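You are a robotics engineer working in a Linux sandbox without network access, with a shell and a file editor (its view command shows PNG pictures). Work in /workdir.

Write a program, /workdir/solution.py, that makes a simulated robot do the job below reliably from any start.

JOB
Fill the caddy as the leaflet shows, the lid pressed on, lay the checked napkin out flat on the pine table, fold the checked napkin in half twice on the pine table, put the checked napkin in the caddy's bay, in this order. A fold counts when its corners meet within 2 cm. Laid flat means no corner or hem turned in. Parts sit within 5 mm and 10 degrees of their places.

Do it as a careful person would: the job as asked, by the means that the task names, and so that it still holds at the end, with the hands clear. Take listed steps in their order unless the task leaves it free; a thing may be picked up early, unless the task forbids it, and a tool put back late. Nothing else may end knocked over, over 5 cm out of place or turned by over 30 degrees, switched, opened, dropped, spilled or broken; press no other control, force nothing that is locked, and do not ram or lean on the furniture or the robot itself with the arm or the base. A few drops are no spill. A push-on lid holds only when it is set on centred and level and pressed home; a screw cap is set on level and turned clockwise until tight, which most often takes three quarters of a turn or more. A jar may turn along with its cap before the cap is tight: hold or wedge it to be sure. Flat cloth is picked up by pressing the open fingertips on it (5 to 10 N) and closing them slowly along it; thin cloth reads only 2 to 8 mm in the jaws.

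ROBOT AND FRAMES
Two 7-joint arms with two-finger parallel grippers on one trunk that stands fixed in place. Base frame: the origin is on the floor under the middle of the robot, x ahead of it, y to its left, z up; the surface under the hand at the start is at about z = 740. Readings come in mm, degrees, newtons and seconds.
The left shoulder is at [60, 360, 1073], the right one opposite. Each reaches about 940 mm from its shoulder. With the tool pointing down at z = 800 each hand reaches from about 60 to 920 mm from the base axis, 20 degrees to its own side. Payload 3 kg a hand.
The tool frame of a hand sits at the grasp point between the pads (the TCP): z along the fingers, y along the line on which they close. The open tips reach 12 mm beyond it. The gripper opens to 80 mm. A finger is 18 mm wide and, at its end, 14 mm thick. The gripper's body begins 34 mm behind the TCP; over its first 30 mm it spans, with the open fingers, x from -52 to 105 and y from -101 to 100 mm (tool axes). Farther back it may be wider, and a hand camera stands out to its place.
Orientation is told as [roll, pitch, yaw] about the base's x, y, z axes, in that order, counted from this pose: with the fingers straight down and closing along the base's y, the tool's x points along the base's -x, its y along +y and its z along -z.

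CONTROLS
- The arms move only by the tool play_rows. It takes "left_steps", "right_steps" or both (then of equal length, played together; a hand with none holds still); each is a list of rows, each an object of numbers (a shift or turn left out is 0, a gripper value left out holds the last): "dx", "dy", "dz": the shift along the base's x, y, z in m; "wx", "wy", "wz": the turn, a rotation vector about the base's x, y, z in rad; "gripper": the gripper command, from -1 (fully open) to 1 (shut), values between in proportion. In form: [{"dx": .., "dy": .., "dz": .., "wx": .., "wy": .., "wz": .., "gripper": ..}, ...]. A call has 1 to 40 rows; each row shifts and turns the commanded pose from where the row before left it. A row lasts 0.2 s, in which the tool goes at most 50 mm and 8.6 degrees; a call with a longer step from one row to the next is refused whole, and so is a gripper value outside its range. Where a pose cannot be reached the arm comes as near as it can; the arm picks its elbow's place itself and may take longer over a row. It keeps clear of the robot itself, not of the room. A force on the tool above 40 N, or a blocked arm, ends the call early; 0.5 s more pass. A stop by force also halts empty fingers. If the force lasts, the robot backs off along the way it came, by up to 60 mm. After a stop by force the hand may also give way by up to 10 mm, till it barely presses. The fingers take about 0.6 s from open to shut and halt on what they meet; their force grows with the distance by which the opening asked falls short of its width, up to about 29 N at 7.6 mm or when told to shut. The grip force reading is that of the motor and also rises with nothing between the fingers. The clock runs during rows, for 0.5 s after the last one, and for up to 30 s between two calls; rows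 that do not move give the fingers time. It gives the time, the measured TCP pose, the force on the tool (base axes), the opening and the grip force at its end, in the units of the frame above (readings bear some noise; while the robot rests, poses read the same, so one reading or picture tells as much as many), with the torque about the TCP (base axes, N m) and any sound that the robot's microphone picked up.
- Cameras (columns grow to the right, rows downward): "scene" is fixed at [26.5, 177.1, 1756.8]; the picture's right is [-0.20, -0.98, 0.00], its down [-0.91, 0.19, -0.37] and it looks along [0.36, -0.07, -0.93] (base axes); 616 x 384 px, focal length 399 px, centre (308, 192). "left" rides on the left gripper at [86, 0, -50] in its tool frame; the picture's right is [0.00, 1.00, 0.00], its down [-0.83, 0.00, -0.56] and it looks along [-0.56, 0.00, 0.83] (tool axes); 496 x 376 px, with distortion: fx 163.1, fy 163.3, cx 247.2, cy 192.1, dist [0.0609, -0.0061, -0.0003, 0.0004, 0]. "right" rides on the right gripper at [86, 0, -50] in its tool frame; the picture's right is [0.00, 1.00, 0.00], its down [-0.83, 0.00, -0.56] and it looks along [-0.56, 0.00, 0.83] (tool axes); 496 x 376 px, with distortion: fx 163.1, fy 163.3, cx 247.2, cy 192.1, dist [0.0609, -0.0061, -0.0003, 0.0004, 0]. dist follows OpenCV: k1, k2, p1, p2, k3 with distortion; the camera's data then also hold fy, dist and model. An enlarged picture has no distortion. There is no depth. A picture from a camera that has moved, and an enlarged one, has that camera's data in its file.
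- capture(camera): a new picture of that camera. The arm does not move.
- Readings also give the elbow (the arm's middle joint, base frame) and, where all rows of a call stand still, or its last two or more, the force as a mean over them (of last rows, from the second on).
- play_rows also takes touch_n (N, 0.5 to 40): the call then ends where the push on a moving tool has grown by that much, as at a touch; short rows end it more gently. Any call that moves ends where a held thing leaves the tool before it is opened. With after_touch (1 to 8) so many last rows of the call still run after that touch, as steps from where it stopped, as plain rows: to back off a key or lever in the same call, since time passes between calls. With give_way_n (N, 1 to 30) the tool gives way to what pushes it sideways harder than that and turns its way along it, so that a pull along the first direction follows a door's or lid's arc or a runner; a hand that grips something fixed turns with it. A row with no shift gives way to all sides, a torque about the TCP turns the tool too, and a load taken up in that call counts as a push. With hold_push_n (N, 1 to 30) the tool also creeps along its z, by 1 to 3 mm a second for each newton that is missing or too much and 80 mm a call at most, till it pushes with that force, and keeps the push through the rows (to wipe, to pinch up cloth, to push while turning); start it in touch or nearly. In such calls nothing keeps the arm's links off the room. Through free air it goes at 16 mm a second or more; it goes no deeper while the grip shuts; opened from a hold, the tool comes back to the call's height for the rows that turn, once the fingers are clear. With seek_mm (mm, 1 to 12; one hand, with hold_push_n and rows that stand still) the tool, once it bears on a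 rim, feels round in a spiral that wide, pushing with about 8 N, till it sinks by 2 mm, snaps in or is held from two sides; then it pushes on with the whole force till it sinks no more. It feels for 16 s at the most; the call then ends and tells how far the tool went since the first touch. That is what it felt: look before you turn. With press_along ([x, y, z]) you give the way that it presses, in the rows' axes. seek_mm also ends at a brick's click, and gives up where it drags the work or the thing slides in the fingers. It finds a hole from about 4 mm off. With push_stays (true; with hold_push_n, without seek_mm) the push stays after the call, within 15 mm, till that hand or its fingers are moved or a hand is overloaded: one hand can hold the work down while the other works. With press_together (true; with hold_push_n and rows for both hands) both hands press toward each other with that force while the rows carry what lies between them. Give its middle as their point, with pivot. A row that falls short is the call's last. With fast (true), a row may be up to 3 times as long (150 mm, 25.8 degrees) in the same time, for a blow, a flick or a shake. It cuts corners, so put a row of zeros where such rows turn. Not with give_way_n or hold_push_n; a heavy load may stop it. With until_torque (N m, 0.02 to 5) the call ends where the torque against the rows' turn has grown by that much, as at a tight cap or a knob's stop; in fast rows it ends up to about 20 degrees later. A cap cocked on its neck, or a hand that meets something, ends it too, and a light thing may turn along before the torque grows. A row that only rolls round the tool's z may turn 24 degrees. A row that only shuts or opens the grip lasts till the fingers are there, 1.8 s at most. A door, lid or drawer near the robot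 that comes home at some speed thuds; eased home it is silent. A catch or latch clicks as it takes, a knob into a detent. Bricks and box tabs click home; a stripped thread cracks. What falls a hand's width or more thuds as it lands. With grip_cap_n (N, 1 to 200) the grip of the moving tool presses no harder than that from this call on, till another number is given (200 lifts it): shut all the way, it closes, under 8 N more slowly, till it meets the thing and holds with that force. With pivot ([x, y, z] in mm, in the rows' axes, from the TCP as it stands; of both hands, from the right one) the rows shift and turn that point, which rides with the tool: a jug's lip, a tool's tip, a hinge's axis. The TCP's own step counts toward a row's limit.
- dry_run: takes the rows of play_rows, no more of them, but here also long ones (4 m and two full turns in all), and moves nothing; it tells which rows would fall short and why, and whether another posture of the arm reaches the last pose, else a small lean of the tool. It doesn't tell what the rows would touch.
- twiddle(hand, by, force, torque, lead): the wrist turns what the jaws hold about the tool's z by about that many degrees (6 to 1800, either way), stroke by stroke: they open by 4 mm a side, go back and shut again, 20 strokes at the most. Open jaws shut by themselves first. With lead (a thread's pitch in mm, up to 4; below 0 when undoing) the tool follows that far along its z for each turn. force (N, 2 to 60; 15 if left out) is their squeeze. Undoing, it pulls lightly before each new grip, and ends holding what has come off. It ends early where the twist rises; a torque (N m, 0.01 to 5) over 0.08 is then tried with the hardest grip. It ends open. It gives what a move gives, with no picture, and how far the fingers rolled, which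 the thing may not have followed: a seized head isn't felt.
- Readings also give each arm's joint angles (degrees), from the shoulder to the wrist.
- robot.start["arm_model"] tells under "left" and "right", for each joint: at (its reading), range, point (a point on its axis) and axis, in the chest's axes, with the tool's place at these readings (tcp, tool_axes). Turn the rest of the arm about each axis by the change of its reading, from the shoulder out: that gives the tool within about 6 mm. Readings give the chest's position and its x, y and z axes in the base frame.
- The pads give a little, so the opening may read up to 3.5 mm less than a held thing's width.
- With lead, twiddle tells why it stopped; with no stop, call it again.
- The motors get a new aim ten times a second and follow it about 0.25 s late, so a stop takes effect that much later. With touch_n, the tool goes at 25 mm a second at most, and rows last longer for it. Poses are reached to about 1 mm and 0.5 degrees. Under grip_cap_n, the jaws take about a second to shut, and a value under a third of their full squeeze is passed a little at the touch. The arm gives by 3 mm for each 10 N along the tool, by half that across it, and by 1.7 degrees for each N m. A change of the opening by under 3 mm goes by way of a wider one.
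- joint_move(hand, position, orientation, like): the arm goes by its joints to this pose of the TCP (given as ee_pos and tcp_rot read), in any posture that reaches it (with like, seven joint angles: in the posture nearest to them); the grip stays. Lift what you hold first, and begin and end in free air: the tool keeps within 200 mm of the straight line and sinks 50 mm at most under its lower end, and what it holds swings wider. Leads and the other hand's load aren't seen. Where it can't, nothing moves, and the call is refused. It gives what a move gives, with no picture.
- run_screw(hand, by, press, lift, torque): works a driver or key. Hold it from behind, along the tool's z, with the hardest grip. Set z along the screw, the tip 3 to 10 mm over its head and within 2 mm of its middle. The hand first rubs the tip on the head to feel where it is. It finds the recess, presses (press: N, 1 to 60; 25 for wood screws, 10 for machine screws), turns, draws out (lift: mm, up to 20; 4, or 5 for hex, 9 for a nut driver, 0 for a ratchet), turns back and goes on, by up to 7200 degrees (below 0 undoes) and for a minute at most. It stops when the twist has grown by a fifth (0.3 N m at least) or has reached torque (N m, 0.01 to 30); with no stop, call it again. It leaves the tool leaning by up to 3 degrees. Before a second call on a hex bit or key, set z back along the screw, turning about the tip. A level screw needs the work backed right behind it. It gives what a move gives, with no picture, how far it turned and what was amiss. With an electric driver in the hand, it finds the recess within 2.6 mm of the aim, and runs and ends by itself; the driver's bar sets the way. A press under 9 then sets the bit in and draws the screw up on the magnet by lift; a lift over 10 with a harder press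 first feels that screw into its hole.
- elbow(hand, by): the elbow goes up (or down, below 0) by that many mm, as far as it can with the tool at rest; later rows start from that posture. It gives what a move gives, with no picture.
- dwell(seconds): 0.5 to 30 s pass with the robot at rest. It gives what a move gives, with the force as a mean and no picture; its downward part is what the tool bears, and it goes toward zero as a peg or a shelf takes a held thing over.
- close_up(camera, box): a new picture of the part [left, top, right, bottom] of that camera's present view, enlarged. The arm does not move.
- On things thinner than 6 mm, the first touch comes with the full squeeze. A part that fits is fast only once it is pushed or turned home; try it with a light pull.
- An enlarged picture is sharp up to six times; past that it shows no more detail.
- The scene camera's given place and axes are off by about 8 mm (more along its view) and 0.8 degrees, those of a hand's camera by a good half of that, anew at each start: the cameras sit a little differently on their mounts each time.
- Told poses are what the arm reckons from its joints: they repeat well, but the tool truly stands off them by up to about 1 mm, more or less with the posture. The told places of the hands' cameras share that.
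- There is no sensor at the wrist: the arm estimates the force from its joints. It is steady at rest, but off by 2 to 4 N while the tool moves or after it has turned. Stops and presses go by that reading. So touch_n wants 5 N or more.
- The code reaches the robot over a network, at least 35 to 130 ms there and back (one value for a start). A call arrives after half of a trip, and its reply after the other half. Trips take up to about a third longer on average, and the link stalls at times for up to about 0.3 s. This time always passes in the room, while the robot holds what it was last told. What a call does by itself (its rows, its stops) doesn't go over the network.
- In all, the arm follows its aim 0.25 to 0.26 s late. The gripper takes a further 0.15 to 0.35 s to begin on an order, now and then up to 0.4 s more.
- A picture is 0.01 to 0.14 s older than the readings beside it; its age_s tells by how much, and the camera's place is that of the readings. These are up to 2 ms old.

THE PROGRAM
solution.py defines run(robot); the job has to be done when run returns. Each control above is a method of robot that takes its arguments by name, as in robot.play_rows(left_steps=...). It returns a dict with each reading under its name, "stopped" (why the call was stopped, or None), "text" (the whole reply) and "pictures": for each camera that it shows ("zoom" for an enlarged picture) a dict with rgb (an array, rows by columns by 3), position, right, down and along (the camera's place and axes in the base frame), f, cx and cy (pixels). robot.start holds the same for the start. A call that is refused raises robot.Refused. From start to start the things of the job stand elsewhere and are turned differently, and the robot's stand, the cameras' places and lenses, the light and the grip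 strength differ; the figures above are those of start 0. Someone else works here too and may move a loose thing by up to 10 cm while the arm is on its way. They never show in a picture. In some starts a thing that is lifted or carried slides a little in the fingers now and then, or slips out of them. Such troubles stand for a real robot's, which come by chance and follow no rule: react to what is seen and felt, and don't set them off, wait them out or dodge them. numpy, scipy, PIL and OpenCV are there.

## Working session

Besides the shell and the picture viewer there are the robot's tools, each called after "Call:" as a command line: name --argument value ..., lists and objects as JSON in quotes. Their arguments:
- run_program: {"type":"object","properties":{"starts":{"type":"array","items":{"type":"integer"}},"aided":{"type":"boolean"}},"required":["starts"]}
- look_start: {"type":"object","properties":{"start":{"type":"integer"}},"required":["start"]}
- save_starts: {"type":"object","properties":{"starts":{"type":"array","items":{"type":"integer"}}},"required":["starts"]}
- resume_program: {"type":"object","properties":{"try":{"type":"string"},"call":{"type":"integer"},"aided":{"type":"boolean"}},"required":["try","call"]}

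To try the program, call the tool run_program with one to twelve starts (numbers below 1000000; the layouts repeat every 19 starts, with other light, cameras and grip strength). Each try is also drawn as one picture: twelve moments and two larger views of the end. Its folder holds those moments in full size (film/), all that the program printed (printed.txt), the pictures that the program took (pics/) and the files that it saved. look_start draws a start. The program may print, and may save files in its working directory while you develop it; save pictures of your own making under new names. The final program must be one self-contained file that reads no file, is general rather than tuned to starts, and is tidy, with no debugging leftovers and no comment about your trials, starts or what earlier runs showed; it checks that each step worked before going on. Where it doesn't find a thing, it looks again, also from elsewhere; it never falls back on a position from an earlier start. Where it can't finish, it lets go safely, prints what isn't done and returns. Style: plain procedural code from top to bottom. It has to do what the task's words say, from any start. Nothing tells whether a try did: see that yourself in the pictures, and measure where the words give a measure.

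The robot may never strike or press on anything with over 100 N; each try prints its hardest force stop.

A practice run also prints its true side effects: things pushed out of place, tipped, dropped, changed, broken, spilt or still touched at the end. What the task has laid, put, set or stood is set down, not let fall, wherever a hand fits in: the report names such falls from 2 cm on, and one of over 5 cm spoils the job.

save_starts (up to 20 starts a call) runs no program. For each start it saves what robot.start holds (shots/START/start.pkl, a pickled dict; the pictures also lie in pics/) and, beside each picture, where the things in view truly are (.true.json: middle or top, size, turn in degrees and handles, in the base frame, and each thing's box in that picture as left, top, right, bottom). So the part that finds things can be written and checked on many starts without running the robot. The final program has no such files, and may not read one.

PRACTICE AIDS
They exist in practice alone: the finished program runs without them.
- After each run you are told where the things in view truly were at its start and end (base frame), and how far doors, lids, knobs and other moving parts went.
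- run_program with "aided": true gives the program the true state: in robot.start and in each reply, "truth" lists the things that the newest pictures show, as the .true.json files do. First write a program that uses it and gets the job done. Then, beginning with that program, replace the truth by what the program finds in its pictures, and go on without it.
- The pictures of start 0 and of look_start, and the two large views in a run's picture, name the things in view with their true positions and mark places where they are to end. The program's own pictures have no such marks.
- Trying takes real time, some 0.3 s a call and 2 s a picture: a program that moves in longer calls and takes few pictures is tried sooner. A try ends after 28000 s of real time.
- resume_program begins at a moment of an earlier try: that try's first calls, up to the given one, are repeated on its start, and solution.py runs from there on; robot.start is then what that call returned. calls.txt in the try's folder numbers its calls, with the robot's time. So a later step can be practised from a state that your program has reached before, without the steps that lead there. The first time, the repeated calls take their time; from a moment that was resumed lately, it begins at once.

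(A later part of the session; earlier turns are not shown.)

```bash
cd /workdir && ls && wc -l f/* && cat mk.sh && cat f/10_base.py f/20_motion.py
```

```text
b.sh
cl.sh
cnt
dev.py
e1.py
e2.py
e3.py
ed.py
ev.py
f
fh.py
flat.py
fs.py
hm.py
hp.py
ids.py
kin.py
lg.sh
looks.py
m.py
mk.sh
mm.py
pics
pp.py
ps.py
rs.py
runs
sh.sh
sheet.py
shots
solution.py
src
start0
t1.py
t10.py
t11.py
t12.py
t13.py
t14.py
t15.py
t16.py
t17.py
t18.py
t19.py
t2.py
t20.py
t21.py
t22.py
t3.py
t4.py
t5.py
t6.py
t7.py
t8.py
t9.py
util.py
v
wv.py
x1.py
x10.py
x11.py
x12.py
x13.py
x2.py
x3.py
x4.py
x5.py
x6.py
x7.py
x8.py
x9.py
   22 f/05_debug.py
   56 f/10_base.py
  157 f/20_motion.py
  115 f/30_cam.py
   97 f/40_caddy_vis.py
  191 f/50_parts_vis.py
  410 f/60_fill.py
  141 f/70_cloth_vis.py
  573 f/80_napkin.py
    6 f/85_begin.py
   35 f/90_main.py
 1803 total
#!/bin/bash
# mk.sh [main file] : dev build;  mk.sh final : without the #D lines
cd /workdir
if [ "$1" = final ]; then cat f/[1-9]*.py | grep -v '#D$' > solution.py
else cat f/10_base.py f/05_debug.py f/[2-8]*.py ${1:-f/90_main.py} > solution.py; fi
python3 -c "import solution" && wc -l solution.py; date
"""Fill the supper caddy, then spread the checked napkin, fold it twice and lay it in the caddy's bay."""
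import itertools

import cv2
import numpy as np
from scipy.optimize import least_squares
from scipy.spatial.transform import Rotation

# Lengths are in mm and angles in degrees, in the base frame.
TABLE = 740.0
UP = np.array([0.0, 0.0, 1.0])
FINGERS_DOWN = np.diag([-1.0, 1.0, -1.0])
CAMERA_ON_TOOL = np.array([86.0, 0.0, -50.0])
SHOULDER = {'left': np.array([60.0, 360.0]), 'right': np.array([60.0, -360.0])}
HANDS = ('left', 'right')
SIDE = {'left': 1, 'right': -1}

# What the program has learnt so far: the last reading, the cameras' mounts, the caddy's place and so on.
state = {}


# ---------------------------------------------------------------- geometry

def unit(v):
    return np.asarray(v, float) / np.linalg.norm(v)


def heading(v):
    return float(np.degrees(np.arctan2(v[1], v[0])))


def toward(angle):
    return np.array([np.cos(np.radians(angle)), np.sin(np.radians(angle))])


def wrap(angle, period=360.0):
    return (angle + period / 2) % period - period / 2


def off_points(points, point):
    return np.linalg.norm(points - point, axis=-1)


def at_height(points, z):
    points = np.asarray(points, float)[..., :2]
    return np.concatenate([points, np.broadcast_to(z, points.shape[:-1])[..., None]], -1)


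def turn(axis, angle):
    return Rotation.from_rotvec(unit(axis) * np.radians(angle)).as_matrix()


def tool(yaw=0.0, pitch=0.0, roll=0.0):
    return Rotation.from_euler('xyz', [roll, pitch, yaw], degrees=True).as_matrix() @ FINGERS_DOWN


# ---------------------------------------------------------------- moving

class GiveUp(Exception):
    """A step of the job cannot be finished."""


def call(control, **arguments):
    reply = getattr(state['robot'], control)(**arguments)
    if 'left_ee_pos' in reply:
        state['reading'] = reply
    note(control, reply)  #D
    return reply


def try_call(control, **arguments):
    """Like call, but gives None if the robot refuses."""
    try:
        return call(control, **arguments)
    except state['robot'].Refused:
        log('   refused', control, __import__('sys').exc_info()[1])  #D
        return None


def position(hand):
    return np.array(state['reading'][hand + '_ee_pos'], float)


def orientation(hand):
    return tool(*state['reading'][hand + '_tcp_rot'][::-1])


def opening(hand):
    return state['reading'][hand + '_finger_gap']


def bearing(hand, point):
    """The direction from the hand's shoulder to a point: the yaw at which its wrist is at ease there."""
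    return heading(np.asarray(point)[:2] - SHOULDER[hand])


def row(shift=(0, 0, 0), spin=(0, 0, 0), gap=None):
    values = dict(zip(('dx', 'dy', 'dz', 'wx', 'wy', 'wz'), map(float, [*np.divide(shift, 1000), *spin])))
    return values if gap is None else dict(values, gripper=float(np.clip(1 - gap / 40, -1, 1)))


def rows_through(legs, step, spin):
    """Rows for each hand. A leg maps hands to (place, orientation, gap); what is left out or None stays."""
    hands = sorted({hand for leg in legs for hand in leg})
    poses = {hand: (position(hand), orientation(hand)) for hand in hands}
    rows = {hand: [] for hand in hands}
    for leg in legs:
        changes = {}
        for hand in hands:
            place, turned, gap = (*leg.get(hand, ()), None, None, None)[:3]
            place = poses[hand][0] if place is None else np.asarray(place, float)
            turned = poses[hand][1] if turned is None else turned
            changes[hand] = (place - poses[hand][0], Rotation.from_matrix(turned @ poses[hand][1].T).as_rotvec(), gap)
            poses[hand] = (place, turned)
        count = max(max(np.linalg.norm(shift) / step, np.degrees(np.linalg.norm(twist)) / spin)
                    for shift, twist, _ in changes.values())
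        count = max(1, int(np.ceil(count)))
        for hand, (shift, twist, gap) in changes.items():
            rows[hand] += [row(shift / count, twist / count, gap)] * count
    return rows, poses


def go(legs, step=45.0, spin=8.4, **options):
    """Move through the legs; tells whether the hands arrived."""
    rows, poses = rows_through(legs, step, spin)
    for first in range(0, max(map(len, rows.values())), 40):
        if call('play_rows', **{hand + '_steps': rows[hand][first:first + 40] for hand in rows}, **options)['stopped']:
            return False
    return all(np.linalg.norm(position(hand) - place) < 8 and np.trace(turned @ orientation(hand).T) > 2.99
               for hand, (place, turned) in poses.items())


def move(hand, place=None, turned=None, gap=None, **options):
    return go([{hand: (place, turned, gap)}], **options)


def in_reach(legs):
    """Whether a dry run gets through these legs."""
    rows, _ = rows_through(legs, 400.0, 60.0)
    reply = try_call('dry_run', **{hand + '_steps': steps for hand, steps in rows.items()})
    return reply is not None and not any('fall short' in key for key in reply)


def wrist_roll(hand, point, turned):
    """How far the wrist is rolled from the middle of its range."""
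    return wrap(heading(turned[:, 1]) - 90 - bearing(hand, point) + 45 * SIDE[hand])


def reach_strain(hand, place, turned):
    """How far the wrist would be from where the arm holds it with ease; 0 well within reach."""
    wrist = place - 210 * turned[:, 2]
    stretch = np.linalg.norm(wrist - at_height(SHOULDER[hand], 1073.0))
    other = np.linalg.norm(wrist[:2] - SHOULDER[hand] * [1, -1])
    return max(0, 330 - stretch, stretch - 770, 250 - other) + 3 * max(0, abs(wrist_roll(hand, wrist, turned)) - 135)


def way_to(hand, place, turned, gap=None, clear=TABLE + 110):
    """Legs to a pose: up to a clear height, across with the wrist turning the way that it can, and down."""
    here, now = position(hand), orientation(hand)
    legs = [{hand: (at_height(here, clear),)}] if here[2] < clear - 5 else []
    start, end = at_height(here, max(here[2], clear)), at_height(place, max(place[2], clear))
    yaws = [wrist_roll(hand, point, axes) + bearing(hand, point) - 45 * SIDE[hand] for point, axes in ((here, now), (place, turned))]
    if abs(yaws[1] - yaws[0]) > 120:
        legs.append({hand: ((start + end) / 2, tool(np.mean(yaws)))})
    legs.append({hand: (end, turned, gap)})
    return legs + ([{hand: (place,)}] if end[2] > place[2] else [])


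def set_gap(hands, gap):
    call('play_rows', **{hand + '_steps': [row(gap=gap), row()] for hand in hands})


def raise_elbow(hand):
    """Bring the elbow back up if it has drifted to one side."""
    wrist = position(hand) - 210 * orientation(hand)[:, 2]
    if abs((state['reading'][hand + '_elbow'][:2] - SHOULDER[hand]) @ toward(bearing(hand, wrist) + 90)) > 90:
        log('   elbow', hand, np.array(state['reading'][hand + '_joint angles']).round(), state['reading'][hand + '_elbow'])  #D
        try_call('elbow', hand=hand, by=400)


def travel(hand, place, turned, gap=None, clear=TABLE + 110):
    """Bring the hand to a pose in free air, by its joints where the straight way fails; tells whether it is there."""
    if not go(way_to(hand, place, turned, gap, clear)):
        move(hand, at_height(position(hand), max(position(hand)[2], clear + 100)))
        easy = [-SIDE[hand] * bearing(hand, place), 10, 0, 115, 0, 55, SIDE[hand] * wrist_roll(hand, place, turned) - 45]
        log('   joint move', hand, place)  #D
        if not (try_call('joint_move', hand=hand, position=list(at_height(place, max(place[2], clear + 100))), like=easy,
                        orientation=list(Rotation.from_matrix(turned @ FINGERS_DOWN).as_euler('xyz', degrees=True)))
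                and move(hand, place, turned, gap)):
            return False
    raise_elbow(hand)
    return True


def persist(legs, **options):
    """Like go, but goes on to the last leg where the arm has fallen short of it without meeting anything."""
    arrived = go(legs, **options)
    for _ in range(3):
        if not arrived and not state['reading']['stopped']:
            arrived = go(legs[-1:], **options)
    return arrived


def park(hand):
    place = np.array([400.0, 540.0 * SIDE[hand], 1050.0])
    if np.linalg.norm(position(hand) - place) > 20:
        travel(hand, place, tool(10 * SIDE[hand]), 80, clear=TABLE + 160)


def make_room_for(hand):
    park('left' if hand == 'right' else 'right')
```

```bash
cd /workdir && cat f/80_napkin.py
```

```text
# ---------------------------------------------------------------- handling cloth

PRESS_HEIGHT = TABLE + 10
LAYER = 3.0
SWING = 15.0
SHEET, STRIP, PACKET = (NAPKIN, NAPKIN), (NAPKIN, NAPKIN / 2), (NAPKIN / 2, NAPKIN / 2)


def look_at_napkin(layers=1):
    """The map of the whole napkin, from above the place where it should be or else from places round it."""
    if state['reading']['t'] > 900 and layers == 1: raise GiveUp('dev limit')  #D
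    make_room_for('left')
    middle, partial = state['napkin'], None
    searches = [middle + way for way in ((0, 250), (150, 0), (0, -250))]
    for _ in range(5):
        travel('left', *viewpoint('left', at_height(middle + [30, 0], TABLE), 0, 375, 10), 80)
        cloth = napkin_map(wide_view('left'), middle, 300)
        if cloth and cloth['free'].all():
            radius = np.linalg.norm(cloth['outline'] - cloth['middle'], axis=1).max()
            view = close_view('left', at_height(cloth['middle'], TABLE), 0.9 * radius + 20)
            closer = napkin_map(view, cloth['middle'], int(radius) + 60, LAYER * (layers - 1))
            keep('look', views=[view], middle=cloth['middle']); cloth_log('look')  #D
            state['napkin'] = cloth['middle']
            return closer if closer and closer['free'].all() else cloth
        log('not whole', cloth and cloth['middle'])  #D
        partial = cloth or partial
        if cloth is None and not searches:
            break
        middle = cloth['middle'] if cloth else searches.pop(0)
    if partial is None:
        raise GiveUp('the napkin was not found')
    state['napkin'] = partial['middle']
    return partial


def corner_closely(hand, corner):
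    """The corner as the hand's camera sees it now in an enlarged picture; as before if it sees no cloth."""
    view = close_view(hand, at_height(corner['tip'] + 15 * toward(corner['inward']), TABLE), 55)
    cloth = napkin_map(view, corner['tip'], 90)
    if cloth is None:
        return corner
    fits = [fit_corner(cloth, corner['tip'], corner['inward'])]
    fits += [fit for fit in outline_corners(cloth) if np.linalg.norm(fit['tip'] - corner['tip']) < 20]
    return max(fits, key=lambda fit: fit['score'])


def lies_still(hand, cloth, point, radius, slack):
    """Whether the hand's camera sees the napkin's outline round this point where it was."""
    view = wide_view(hand) if radius > 100 else close_view(hand, at_height(point, TABLE), radius + 25)
    now = napkin_map(view, point, radius + 40)
    edge = [] if now is None else now['outline'][now['free'] & (np.linalg.norm(now['outline'] - point, axis=1) < radius)]
    log('   still', hand, len(edge), len(edge) and np.percentile(off_outline(cloth, edge), [50, 70, 88]))  #D
    return len(edge) > 30 and np.percentile(off_outline(cloth, edge), 70 if radius < 100 else 88) < slack


def hover(grips, gap=80):
    """Bring the hands over their points; grips maps hands to (point, orientation).

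    A point close to the shoulder is neared low and from farther out, so that the upper arm keeps leaning forward."""
    for hand, (point, turned) in grips.items():
        close = max(0, 420 - np.linalg.norm(point - SHOULDER[hand]))
        if not travel(hand, at_height(point + close * toward(bearing(hand, point)), TABLE + 80), turned, gap, clear=TABLE + 120):
            return False
        if close and not persist([{hand: (at_height(point, TABLE + 80 - min(close / 6, 15)),)}]):
            return False
    return True


def press_depth(hand):
    """How far below the touch the hand aims so as to press on cloth; less near the shoulder, where the arm is stiff."""
    return np.interp(np.linalg.norm(position(hand)[:2] - SHOULDER[hand]), (300, 480), (1.3, 2.4))


def settle(aims):
    """Shift the heights at which the hands aim till each presses lightly on the cloth; gives the new heights."""
    for _ in range(4):
        if state['reading']['stopped']:
            aims = {hand: position(hand)[2] for hand in aims}
        changes = {hand: position(hand)[2] - press_depth(hand) - aims[hand] for hand in aims}
        log('   press', *changes.values())  #D
        if all(-0.4 < change < 0.8 for change in changes.values()):
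            break
        call('play_rows', **{hand + '_steps': [row(changes[hand] * UP)] + [row()] * 3 for hand in aims})
        aims = {hand: aims[hand] + changes[hand] for hand in aims}
    return aims


def press_on(grips, gap):
    """Set the fingertips down on the cloth; gives the heights at which the hands then aim, or None."""
    if not persist([{hand: (at_height(point, TABLE + height), turned, gap) for hand, (point, turned) in grips.items()}
                    for height in (45, 24, 24, 24, 24)], step=20):
        return None
    aims = {hand: PRESS_HEIGHT + 3 - press_depth(hand) for hand in grips}
    go([{hand: (at_height(point, aims[hand]),) for hand, (point, _) in grips.items()}] + [dict.fromkeys(grips, ())] * 3, step=3)
    aims = settle(aims)
    return aims if max(aims.values()) < PRESS_HEIGHT + 20 else None


def pinch(grips, gap, creep=None):
    """Press the open fingertips on the cloth, shut them slowly and lift a little; tells whether all hold cloth.

    With creep, each hand shifts by so much for every 4 mm that it shuts, so that its leading finger draws nothing back."""
    aims = press_on(grips, gap)
    if aims is None:
        return False
    steps = {hand: at_height(creep[hand] if creep else (0, 0), 0) for hand in grips}
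    for _ in range(8):
        gap = max(opening(hand) for hand in grips)
        widths = [*np.linspace(gap, 0, int(gap / 4 + 0.5) + 1)[1:], 0]
        if not call('play_rows', **{hand + '_steps': [row(steps[hand], gap=width) for width in widths] for hand in grips})['stopped']:
            break
        aims = settle(aims)
    set_gap(grips, 0)
    go([{hand: (at_height(position(hand), max(PRESS_HEIGHT + 20, aims[hand] + 15)),) for hand in grips}], step=10)
    log('pinch', *[opening(hand) for hand in grips])  #D
    return holds_cloth(grips)


def holds_cloth(hands):
    return all(0.9 < opening(hand) < 16 for hand in hands)


def withdraw(hands):
    for _ in range(3):
        if go([{hand: (position(hand) + 20 * UP,) for hand in hands},
               {hand: (at_height(position(hand), max(position(hand)[2] + 20, TABLE + 110)),) for hand in hands}], step=20):
            break


def release(hands, gap=24):
    set_gap(hands, gap)
    withdraw(hands)


def drag(start, end):
    """Press the shut fingertips of the left hand on the cloth and draw it along."""
    nearest = min(np.linalg.norm(point - SHOULDER['left']) for point in np.linspace(start, end, 5))
    turned = tool(bearing('left', start), np.clip((320 - nearest) / 4, 0, 20))
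    tips = 12 * turned[:2, 2]
    if hover({'left': (start - tips, turned)}, 0) and press_on({'left': (start - tips, turned)}, 0):
        for _ in range(4):
            if move('left', at_height(end - tips, PRESS_HEIGHT), step=12) or position('left')[2] > PRESS_HEIGHT + 8:
                break
    withdraw(['left'])


def smooth(tip, inward, start, layers=1):
    """Stroke the shut fingertips of the left hand outward over a corner, just above the cloth, and press its tip down."""
    height, way = PRESS_HEIGHT + 3 + LAYER * layers, toward(inward)
    if hover({'left': (tip + start * way, tool(wrap(inward + 60, 180) - 60))}, 0):
        go([{'left': (at_height(tip + start * way, height + 1),)}, {'left': (at_height(tip + 8 * way, height),)}], step=12)
        move('left', at_height(position('left'), PRESS_HEIGHT + 1), step=3)
    withdraw(['left'])


def corner_grips(pair):
    return {hand: (corner['tip'] + 14 * toward(corner['inward']), tool(corner['inward'])) for hand, corner in pair.items()}


def take_corners(cloth, pair):
    """Pinch a corner across its tip with each hand, each after a last look; tells whether both are held."""
    seen = {}
    for hand, corner in pair.items():
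        if not hover({hand: (corner['tip'], tool(corner['inward']))}) or not lies_still(hand, cloth, corner['tip'], 55, 24):
            return False
        closer = corner_closely(hand, corner) if corner['score'] > 0.6 else corner
        seen[hand] = closer if closer['score'] > 0.6 else corner
    return pinch(corner_grips(seen), 42)


def corner_by_hems(hand, tip, ways):
    """Where the hand's camera sees the two edges meet that leave a corner near this point in these directions."""
    view = close_view(hand, at_height(tip + 15 * ways.sum(0), TABLE), 75)
    cloth = napkin_map(view, tip, 110)
    keep('hems', views=[view], middle=tip, tip=tip, ways=ways); was = tip  #D
    for (way, other), reach in zip([ways, ways[::-1]] * 3, (45, 45, 25, 25, 12, 12)) if cloth else ():
        across, along = np.array([way, other]) @ (cloth['outline'][cloth['free']] - tip).T
        edge = across[(np.abs(across) < reach) & (np.abs(along - 32) < 20)]
        if len(edge) > 20:
            tip = tip + np.median(edge) * way
    log('hems', hand, tip, ways @ (tip - was))  #D
    return tip


def edge_grips(edges, bite):
    """Grips with the outer finger on the table; edges maps hands to (point, inward direction, yaw).

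    A hand at the end of its reach leans outward, about the line on which its fingers close."""
    grips = {}
    for hand, (point, inward, yaw) in edges.items():
        lean = np.clip((np.linalg.norm(point - SHOULDER[hand]) - 775) / 2.5, 0, 15)
        turned = turn(at_height(toward(heading(inward) + 90), 0), -2) @ tool(yaw, -lean)
        grips[hand] = (point + (bite / 2 - 6) * inward - 12 * turned[:2, 2], turned)
    return grips


def hover_at_edges(cloth, edges, bite, radius):
    """Bring the hands over the edges; tells whether the napkin still lies there."""
    return hover(edge_grips(edges, bite)) and all(lies_still(hand, cloth, edges[hand][0], radius, 14) for hand in edges)


def pinch_edges(edges, bite, pace=1.9):
    return pinch(edge_grips(edges, bite), bite + 12, creep={hand: pace * edges[hand][1] for hand in edges})


# ---------------------------------------------------------------- laying the napkin out

def work_corner():
    """Where the napkin's near right corner is to lie: on the table, in reach and clear of the caddy."""
    y = max(state['caddy'][1] + 215, state['first caddy'][1] + 215, *(seat(name)[1] + 140 for name in PARTS))
    inner_reach = np.sqrt(max(0, 335 ** 2 - (y + NAPKIN - 10 - SHOULDER['left'][1]) ** 2))
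    return np.array([max(state['near'] + 10, SHOULDER['left'][0] + inner_reach), y])


def near_left_end(cloth):
    return cloth['outline'][np.argmax(cloth['outline'] @ toward(135))]


def stand_in(cloth, tip, inward):
    """A point of the outline that is to be taken like a corner."""
    close = cloth['outline'][np.linalg.norm(cloth['outline'] - tip, axis=1) < 45]
    inside = unit(close.mean(0) - tip + 0.05 * (cloth['middle'] - tip))
    return {'tip': tip + 18 * inside - 14 * toward(inward), 'edge': tip, 'inward': inward, 'score': 0.0, 'dyed': (2, 2)}


def hem_end(cloth, corner, sense, corners):
    """The other end of the hem that leaves this corner, counterclockwise if sense is 1.

    Also gives how sure that end is, and how straight the hem."""
    points = np.roll(cloth['outline'], -np.argmin(off_points(cloth['outline'], corner['tip'])), 0)
    points = np.concatenate([points[:1], points[1:][::sense][7::8]])
    walked = np.cumsum(np.linalg.norm(np.diff(points, axis=0, prepend=points[:1]), axis=1))
    chords, ends = off_points(points, corner['tip']), []
    for other in corners:
        at, way = np.argmin(off_points(points, other['tip'])), heading(other['tip'] - corner['tip'])
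        first, second = (corner, other)[::sense]
        slants = wrap(corner['inward'] - way - 25 * sense), wrap(other['inward'] - way - 155 * sense)
        if abs(walked[at] - NAPKIN) < 45 and tuple(second['dyed']) == (first['dyed'][1], 1 - first['dyed'][0]) and np.abs(slants).max() < 60:
            ends.append((other, other['score'] - abs(walked[at] - NAPKIN) / 200, chords[at] / walked[at]))
    at = np.argmax((chords - 0.7 * np.maximum(0, walked - NAPKIN + 20)) * (np.abs(walked - NAPKIN + 40) < 55))
    straight = chords[at] / max(walked[at], 1)
    passed = any(off_points(points[4:max(4, at - 4)], other['tip']).min(initial=99) < 12 for other in corners if other['score'] > 0.7)
    ends.append((stand_in(cloth, points[at], heading(corner['tip'] - points[at]) - 30 * sense),
                 0.3 * straight * (1 + straight ** 8) * (1 - 0.8 * passed), straight))
    return max(ends, key=lambda end: end[1])


def hem_pairs(cloth, corners):
    """Hems that could be taken by their ends, the best first: (merit, where the hem lies, its ends by hand).

    A near hem can be taken as it is, a far one if it is straight; for any other the napkin has to be turned."""
    pairs = []
    for corner in corners + [stand_in(cloth, near_left_end(cloth), -50)]:
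        for sense in (1, -1):
            other, sure, straight = hem_end(cloth, corner, sense, corners)
            first, second = (corner, other)[::sense]
            way = heading(second['tip'] - first['tip'])
            side = 'near' if -150 < way < -30 else 'far' if -15 < way < 135 and straight > 0.9 else 'other'
            if side != 'other' or min(corner['score'], other['score']) > 0.7:
                pair = dict(zip(HANDS, (second, first) if side == 'far' else (first, second)))
                beyond = sum(max(0, np.linalg.norm(pair[hand]['tip'] - SHOULDER[hand]) - 820) for hand in HANDS) * (side != 'other')
                merit = max(corner['score'], 0.45) ** 2 * sure * {'near': 1, 'far': 1.5, 'other': 0.6}[side] / (1 + beyond / 60)
                pairs.append((merit, side, pair))
    return sorted(pairs, key=lambda pair: -pair[0])


def hem_edges(pair, far):
    """The edges at which the hands scoop up the ends of a hem."""
    ends, edges = {hand: pair[hand].get('edge', pair[hand]['tip']) for hand in HANDS}, {}
    for hand in HANDS:
        along = heading(ends['left'] - ends['right']) if far or 'edge' in pair[hand] else pair[hand]['inward'] + 90 + 45 * SIDE[hand]
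        edges[hand] = (ends[hand] - 14 * SIDE[hand] * toward(along), toward(along + (90 if far else -90)), along - 90 - 90 * SIDE[hand])
    return edges


def hand_bodies(grips):
    return {hand: at_height(point, PRESS_HEIGHT + 4) + np.concatenate(hand_points(42)) @ turned.T for hand, (point, turned) in grips.items()}


def crowded(grips):
    """Whether the hands would be in each other's way."""
    bodies = hand_bodies(grips)
    return np.linalg.norm(bodies['left'][:, None] - bodies['right'], axis=-1).min() < 40 or (grips['left'][0] - grips['right'][0])[1] < 110


def bring_in_reach(pair, grips, far):
    """Drag one of the corners to where both hands can take them side by side; tells whether that was needed."""
    work, tips, bodies = work_corner(), {hand: grips[hand][0] for hand in HANDS}, hand_bodies(grips)
    for hand, other in (('right', 'left'), ('left', 'right')):
        blocked = clearance(bodies[hand]) < 2
< truncated 5 characters >   if (blocked or hand == 'left' and not far and crowded(grips) or tips[hand][0] < state['near'] - 30
                or not 297 < np.linalg.norm(tips[hand] - SHOULDER[hand]) < (815 if far else 788)):
            spots = floor_grid((state['near'], work[1] - 20), work + (340, 480), 10.0).reshape(-1, 2)
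            costs = off_points(spots, tips[hand]) + 9 * np.maximum(0, np.abs(off_points(spots, SHOULDER[hand]) - 545) - 220)
            costs += 5 * blocked * np.maximum(0, 60 - (spots - tips[hand])[:, 1])
            if hand == 'left':
                costs += 5 * np.maximum(0, 280 - off_points(spots, tips[other])) + 5 * np.maximum(0, 220 - (spots - tips[other])[:, 1])
            start = pair[hand]['tip'] + 24 * toward(pair[hand]['inward'])
            log('drag', hand, tips[hand], spots[np.argmin(costs)], blocked)  #D
            drag(start, start + spots[np.argmin(costs)] - tips[hand])
            return True
    return False


def turn_hem_near(cloth, pair):
    """Turn the napkin under the left hand's open fingertips, so that this hem comes to lie toward the robot."""
    angle = np.clip(wrap(90 - heading(pair['left']['tip'] - pair['right']['tip'])), -120, 120)
    grips, place = {'left': (cloth['middle'], tool(-30 - angle / 2))}, work_corner() + NAPKIN / 2 + 20
    if hover(grips) and press_on(grips, 80):
        move('left', at_height(place, position('left')[2]), tool(-30 + angle / 2), step=8, spin=4)
        state['napkin'] = place
    withdraw(grips)


def lift_and_spread(cloth, pair, far):
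    """Take a hem by its ends, across their tips or else by scooping, and spread the napkin; tells whether that was done."""
    scoop, edges = far or crowded(corner_grips(pair)), hem_edges(pair, far)
    if bring_in_reach(pair, edge_grips(edges, 22) if scoop else corner_grips(pair), far):
        return False
    if hover_at_edges(cloth, edges, 22, 50) and pinch_edges(edges, 22) if scoop else take_corners(cloth, pair):
        spread(scoop)
        return True
    release(HANDS)
    return False


def spread(scooped):
    """Lift the napkin by the held ends of a hem, draw that straight, and lay the napkin down from far to near."""
    work = work_corner()

    def both(x, z, half, tilt=0):
        return {hand: (np.array([work[0] + x, work[1] + NAPKIN / 2 + SIDE[hand] * half, z]),
                       turn((0, 1, 0), -tilt) @ tool(-SIDE[hand] * (90 if scooped else 45))) for hand in HANDS}

    half = min(135, np.linalg.norm(position('left') - position('right')) / 2)
    go([{hand: (position(hand) + 60 * UP,) for hand in HANDS}, both(230, 1095, half, 25)], step=30)
    if holds_cloth(HANDS):
        call('play_rows', **{hand + '_steps': [row([0, 3 * SIDE[hand], 0])] * int((160 - half) / 3) for hand in HANDS}, touch_n=6)
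        half = (position('left')[1] - position('right')[1]) / 2 - 1.5
    log('half', half, holds_cloth(HANDS))  #D
    landing = [both(335, 1075, half, 30), both(200, 905, half, 25), both(80, 790, half),
               both(26, TABLE + 24, half, -15) if scooped else both(10, TABLE + 16, half)]
    if not go(landing, step=25):
        go(landing[-1:], step=25)
    set_gap(HANDS, 20 if scooped else 24)
    if scooped:
        go([both(-15, TABLE + 23, half, -15)], step=12)
    withdraw(HANDS)
    state['napkin'] = work + NAPKIN / 2


def hang_out(point):
    """Pinch the top layer here, lift it till the napkin hangs free, and trail it out over the table."""
    work, grips = work_corner(), {'left': (point, tool(bearing('left', point)))}
    if hover(grips) and pinch(grips, 42):
        go([{'left': (at_height(point, TABLE + 200),)}, {'left': (at_height(work + (230, 110), TABLE + 440), tool(-40))},
            {'left': (at_height(work + (260, 50), TABLE + 400),)}, {'left': (at_height(work + (130, 260), TABLE + 110),)},
            {'left': (at_height(work + (40, 390), TABLE + 18),)}], step=30)
        state['napkin'] = work + (150, 220)
    release(grips)


def has_shape(cloth, sides, slack, evenness=0.4):
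    """Whether the napkin is a rectangle with these sides, the near one and the left one, and has a smooth top layer."""
    square = four_sides(cloth)
    log('QUAD', square.round(), side_lengths(square).round(), off_outline(cloth, square).round(), unevenness(cloth, square), cloth['share'], 'weave', weave_evenness(cloth, square) if side_lengths(square).max() < 500 else 0)  #D
    return (np.abs(side_lengths(square) - np.tile(sides, 2)).max() < slack and unevenness(cloth, square) < 0.7 * slack
            and abs(np.linalg.norm(square[0] - square[2]) - np.linalg.norm(square[1] - square[3])) < 2 * slack
            and weave_evenness(cloth, square) > evenness)


def true_corners(cloth):
    corners = [corner_closely('left', corner) for corner in outline_corners(cloth)[:5] if corner['score'] > 0.3]
    log('corners', *['%d,%d>%d:%d/%d%d' % (*c['tip'], c['inward'], 100 * c['score'], *c['dyed']) for c in corners])  #D
    return [corner for corner in corners if corner['score'] > 0.55]


def lay_flat():
    """Spread the napkin and smooth its corners until it is seen to lie flat at the work place; gives its map."""
    spreads, idle, smoothed, chance = 0, 0, False, np.random.default_rng(1)
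    for _ in range(36):
        cloth = look_at_napkin()
        square, corners = four_sides(cloth), true_corners(cloth)
        if cloth['share'] > 0.9 and np.linalg.norm(square[:2] - work_corner() - [[0, 0], [0, NAPKIN]], axis=1).max() < 45:
            scores = [max((corner['score'] for corner in corners if np.linalg.norm(corner['tip'] - tip) < 12), default=0) for tip in square]
            log('scores', np.array(scores))  #D
            if has_shape(cloth, SHEET, 14, 0.15) and min(scores) > (0.55 if smoothed else 0.84):
                return cloth
            if not smoothed and np.abs(side_lengths(square) - NAPKIN).max() < 16:
                for tip, score, missing in zip(square, scores, off_outline(cloth, square)):
                    if score <= 0.84:
                        smooth(tip, heading(cloth['middle'] - tip), 40 + 2 * missing)
                smoothed = True
                continue
        pairs = hem_pairs(cloth, corners)
        log('pairs', *['%d%s:%d,%d-%d,%d' % (100 * m, f[0], *p['left']['tip'], *p['right']['tip']) for m, f, p in pairs[:4]])  #D
        if spreads > 1:
            refind_caddy('left')
        if not pairs or idle > 4 or spreads > (2 if cloth['share'] < 0.8 else 5):
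            hang_out(0.8 * near_left_end(cloth) + 0.2 * cloth['middle'])
            spreads, idle = 0, 0
            continue
        _, side, pair = max(pairs, key=lambda pair: pair[0] * chance.uniform(1, max(1, spreads, idle - 1)))
        idle += 1
        if side == 'other':
            turn_hem_near(cloth, pair)
        elif lift_and_spread(cloth, pair, side == 'far'):
            spreads, idle, smoothed = spreads + 1, 0, False
    raise GiveUp('the napkin does not lie flat')


# ---------------------------------------------------------------- folding and stowing

def lean_in_reach(hand, point, along, most):
    """How far the wrist can lean over this point in this direction; below 0 where it has to stay behind."""
    return next((lean for lean in range(most, -22, -1)
                 if np.linalg.norm(point + 210 * np.sin(np.radians(lean)) * along - SHOULDER[hand]) < 788), -22)


def fold(cloth, layers):
    """Carry the near corners, so many layers thick, over onto the far ones; tells whether they were taken.

    The napkin is first drawn nearer, for reach. The fingers trail as they land, let go early and stroke the hem flat."""
    square = four_sides(cloth)
    near, far = {'left': square[1], 'right': square[0]}, {'left': square[2], 'right': square[3]}
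    along = unit(sum(far.values()) - sum(near.values()))
    leftward, drawn = toward(heading(along) + 90), 70 * along
    bite, insets = (22, {'left': -11, 'right': 11}) if layers == 1 else (34, {'left': -18, 'right': 18})

    def edges():
        return {hand: (near[hand] + insets[hand] * leftward, along, heading(along) - 90 * SIDE[hand]) for hand in HANDS}

    def leg(share, height, most_lean=20, beyond=0):
        poses = {}
        for hand in HANDS:
            tips = starts[hand] + share * (ends[hand] - starts[hand]) + beyond * along
            lean = lean_in_reach(hand, tips, along, most_lean)
            turned = turn(at_height(leftward, 0), lean) @ tool(heading(along) - 90 * SIDE[hand])
            poses[hand] = (at_height(tips - 12 * turned[:2, 2], TABLE + height), turned)
        return poses

    taken = hover_at_edges(cloth, edges(), bite, 50)
    if taken:
        near = {hand: corner_by_hems(hand, near[hand], np.array([along, -SIDE[hand] * leftward])) for hand in HANDS}
    if not taken or not pinch_edges(edges(), bite):
        release(HANDS)
        return False
    starts = {hand: near[hand] + insets[hand] * leftward + bite * along - drawn for hand in HANDS}
    ends = {hand: starts[hand] + (NAPKIN - 2 * bite) * along for hand in HANDS}
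    persist([leg(0, 28)], step=12)
    peek('drawn')  #D
    persist([leg(0.1, 64), leg(0.4, 122), leg(0.65, 115), leg(0.87, 78)], step=20)
    far = {hand: corner_by_hems(hand, far[hand] - 0.9 * drawn, np.array([-along, -SIDE[hand] * leftward])) for hand in HANDS}
    cloth_log('aimed')  #D
    aside = np.mean([(far[hand] - near[hand]) @ leftward for hand in HANDS[layers - 1:]])
    ends = {hand: starts[hand] + ((far[hand] - starts[hand]) @ along - bite) * along + aside * leftward for hand in HANDS}
    persist([leg(1, 38)], step=15)
    peek('landed')  #D
    set_gap(HANDS, 24)
    go([leg(1, 28, 8, 25), leg(1, 22 + layers, -8, bite + 30)], step=12)
    withdraw(HANDS)
    state['napkin'] = sum(far.values()) / 2 - NAPKIN / 4 * along
    return True


def slide_to(cloth, layers, facing, place, goal):
    """Slide the folded napkin under the left hand's open fingertips till its middle is at the place, and the side
    that faces about this way now faces the goal. It is turned first, well clear of the caddy. Gives its map."""
    for _ in range(4):
        square = four_sides(cloth)
        middle = square.mean(0)
        facing += wrap(heading(square[1] + square[2] - square[0] - square[3]) - facing, 90)
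        if abs(goal - facing) < 7 and np.linalg.norm(middle - place) < 14:
            break
        grips = {'left': (middle, tool(facing - 90))}
        if hover(grips) and lies_still('left', cloth, middle, 200, 14) and press_on(grips, 80):
            turning = (max(state['near'] + 180, place[0] - 35), max(middle[1], place[1]))
            legs = [{'left': (at_height(point, position('left')[2]), tool(goal - 90))} for point in (turning, place)]
            go(legs if abs(goal - facing) > 20 else legs[1:], step=8, spin=3)
            facing, state['napkin'] = heading(orientation('left')[:, 1]), position('left')[:2]
        withdraw(grips)
        cloth = look_at_napkin(layers)
    return cloth


def strip_place():
    """Where the middle of the once folded napkin is to lie, with its ends as the near and the far one."""
    y = work_corner()[1]
    inner_reach = np.sqrt(max(0, 303 ** 2 - (y + NAPKIN / 2 - 15 - SHOULDER['left'][1]) ** 2))
    return np.array([max(state['near'] + 10, SHOULDER['left'][0] + inner_reach - 10), y]) + (NAPKIN / 2, NAPKIN / 4)


def fold_twice(cloth):
    """Fold the flat napkin twice, looking at it after each step; gives its map, or None if a fold is not true."""
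    for layers, before, after in ((1, SHEET, STRIP), (2, STRIP[::-1], PACKET)):
        for attempt in range(3):
            if layers == 2:
                cloth = slide_to(cloth, layers, 0 if attempt else 90, strip_place(), 0)
            if not has_shape(cloth, before, 17):
                return None
            if fold(cloth, layers):
                break
            cloth = look_at_napkin(layers)
        else:
            return None
        cloth = look_at_napkin(2 * layers)
        log('FOLDED', layers)  #D
        if not has_shape(cloth, after, 17):
            return None
    return cloth


def stow(cloth):
    """Take the folded napkin by its back and draw it over the wall into the bay; tells whether it was taken.

    It is held close to the corner where both folds meet, for there its layers cannot shift. The hand turns against
    the swing that this one-sided pull gives it."""
    square = four_sides(cloth)
    start = square[0] + 22 * unit(square[3] - square[0])
    along, facing = unit(square[1] + square[2] - square[0] - square[3]), 90 + wrap(state['caddy'][2], 90)
    way = toward(facing)
    aim = from_frame(BAY, state['caddy']) + (NAPKIN / 4 - 22) * toward(facing + 90)
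    level = tool(facing - 90 - SWING)
    leaning = turn(level[:, 0], 12) @ level
    edges = {'left': (start, along, heading(along) - 90)}
    taken = hover_at_edges(cloth, edges, 26, 120) and pinch_edges(edges, 26, 2.7)
    if taken:
        peek('taken')  #D
        go([{'left': (at_height(start - 10 * along, TABLE + 50),)}, {'left': (at_height(aim + 150 * way, TABLE + 62), level)},
            {'left': (at_height(aim + 60 * way, TABLE + 62), leaning)}, {'left': (at_height(aim - 25 * way, TABLE + 45),)},
            {'left': (at_height(aim - 58 * way, TABLE + 29),)}], step=15)
    release(['left'])
    return taken


def look_in_bay():
    """The map of the cloth that lies in the bay and just round it, or None."""
    bay = at_height(from_frame(BAY, state['caddy']), WELL_FLOOR)
    travel('left', *viewpoint('left', bay, 0, 300, 5), 80)
    view = close_view('left', bay, 140)
    keep('bay', views=[view], middle=bay); cloth_log('bay')  #D
    return napkin_map(view, bay, 170, 6 + 3 * LAYER, in_bay=True)


def lies_in_bay():
    """Whether the napkin is seen folded and within the bay's walls."""
    cloth = look_in_bay()
    if cloth: log('in bay', np.abs(to_frame(cloth['outline'], state['caddy']) - BAY).max(), to_frame(cloth['middle'], state['caddy']) - BAY)  #D
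    return cloth is not None and np.abs(to_frame(cloth['outline'], state['caddy']) - BAY).max() < 107 and has_shape(cloth, PACKET, 22, 0.1)


def unfold():
    """Lift the badly folded napkin by a far corner of its top layer, from the bay or the table, so that it falls open."""
    refind_caddy('left')
    cloth = look_in_bay()
    if cloth is None or cloth['share'] < 0.1:
        cloth = look_at_napkin()
    far = [corner for corner in outline_corners(cloth) if corner['tip'][0] > cloth['middle'][0]]
    hang_out(cloth['middle'] + (0.6 * (far[0]['tip'] - cloth['middle']) if far else 0))


def put_in_bay(cloth):
    """Lay the folded napkin in the bay; tells whether it is seen to lie there."""
    for attempt in range(4):
        refind_caddy('left')
        place = np.array([from_frame(BAY, state['caddy'])[0], work_corner()[1] + 95])
        cloth = slide_to(cloth, 4, 90 if attempt else 0, place, 90)
        if not has_shape(cloth, PACKET, 17):
            break
        if stow(cloth):
            return lies_in_bay()
        cloth = look_at_napkin(4)
    return False
```

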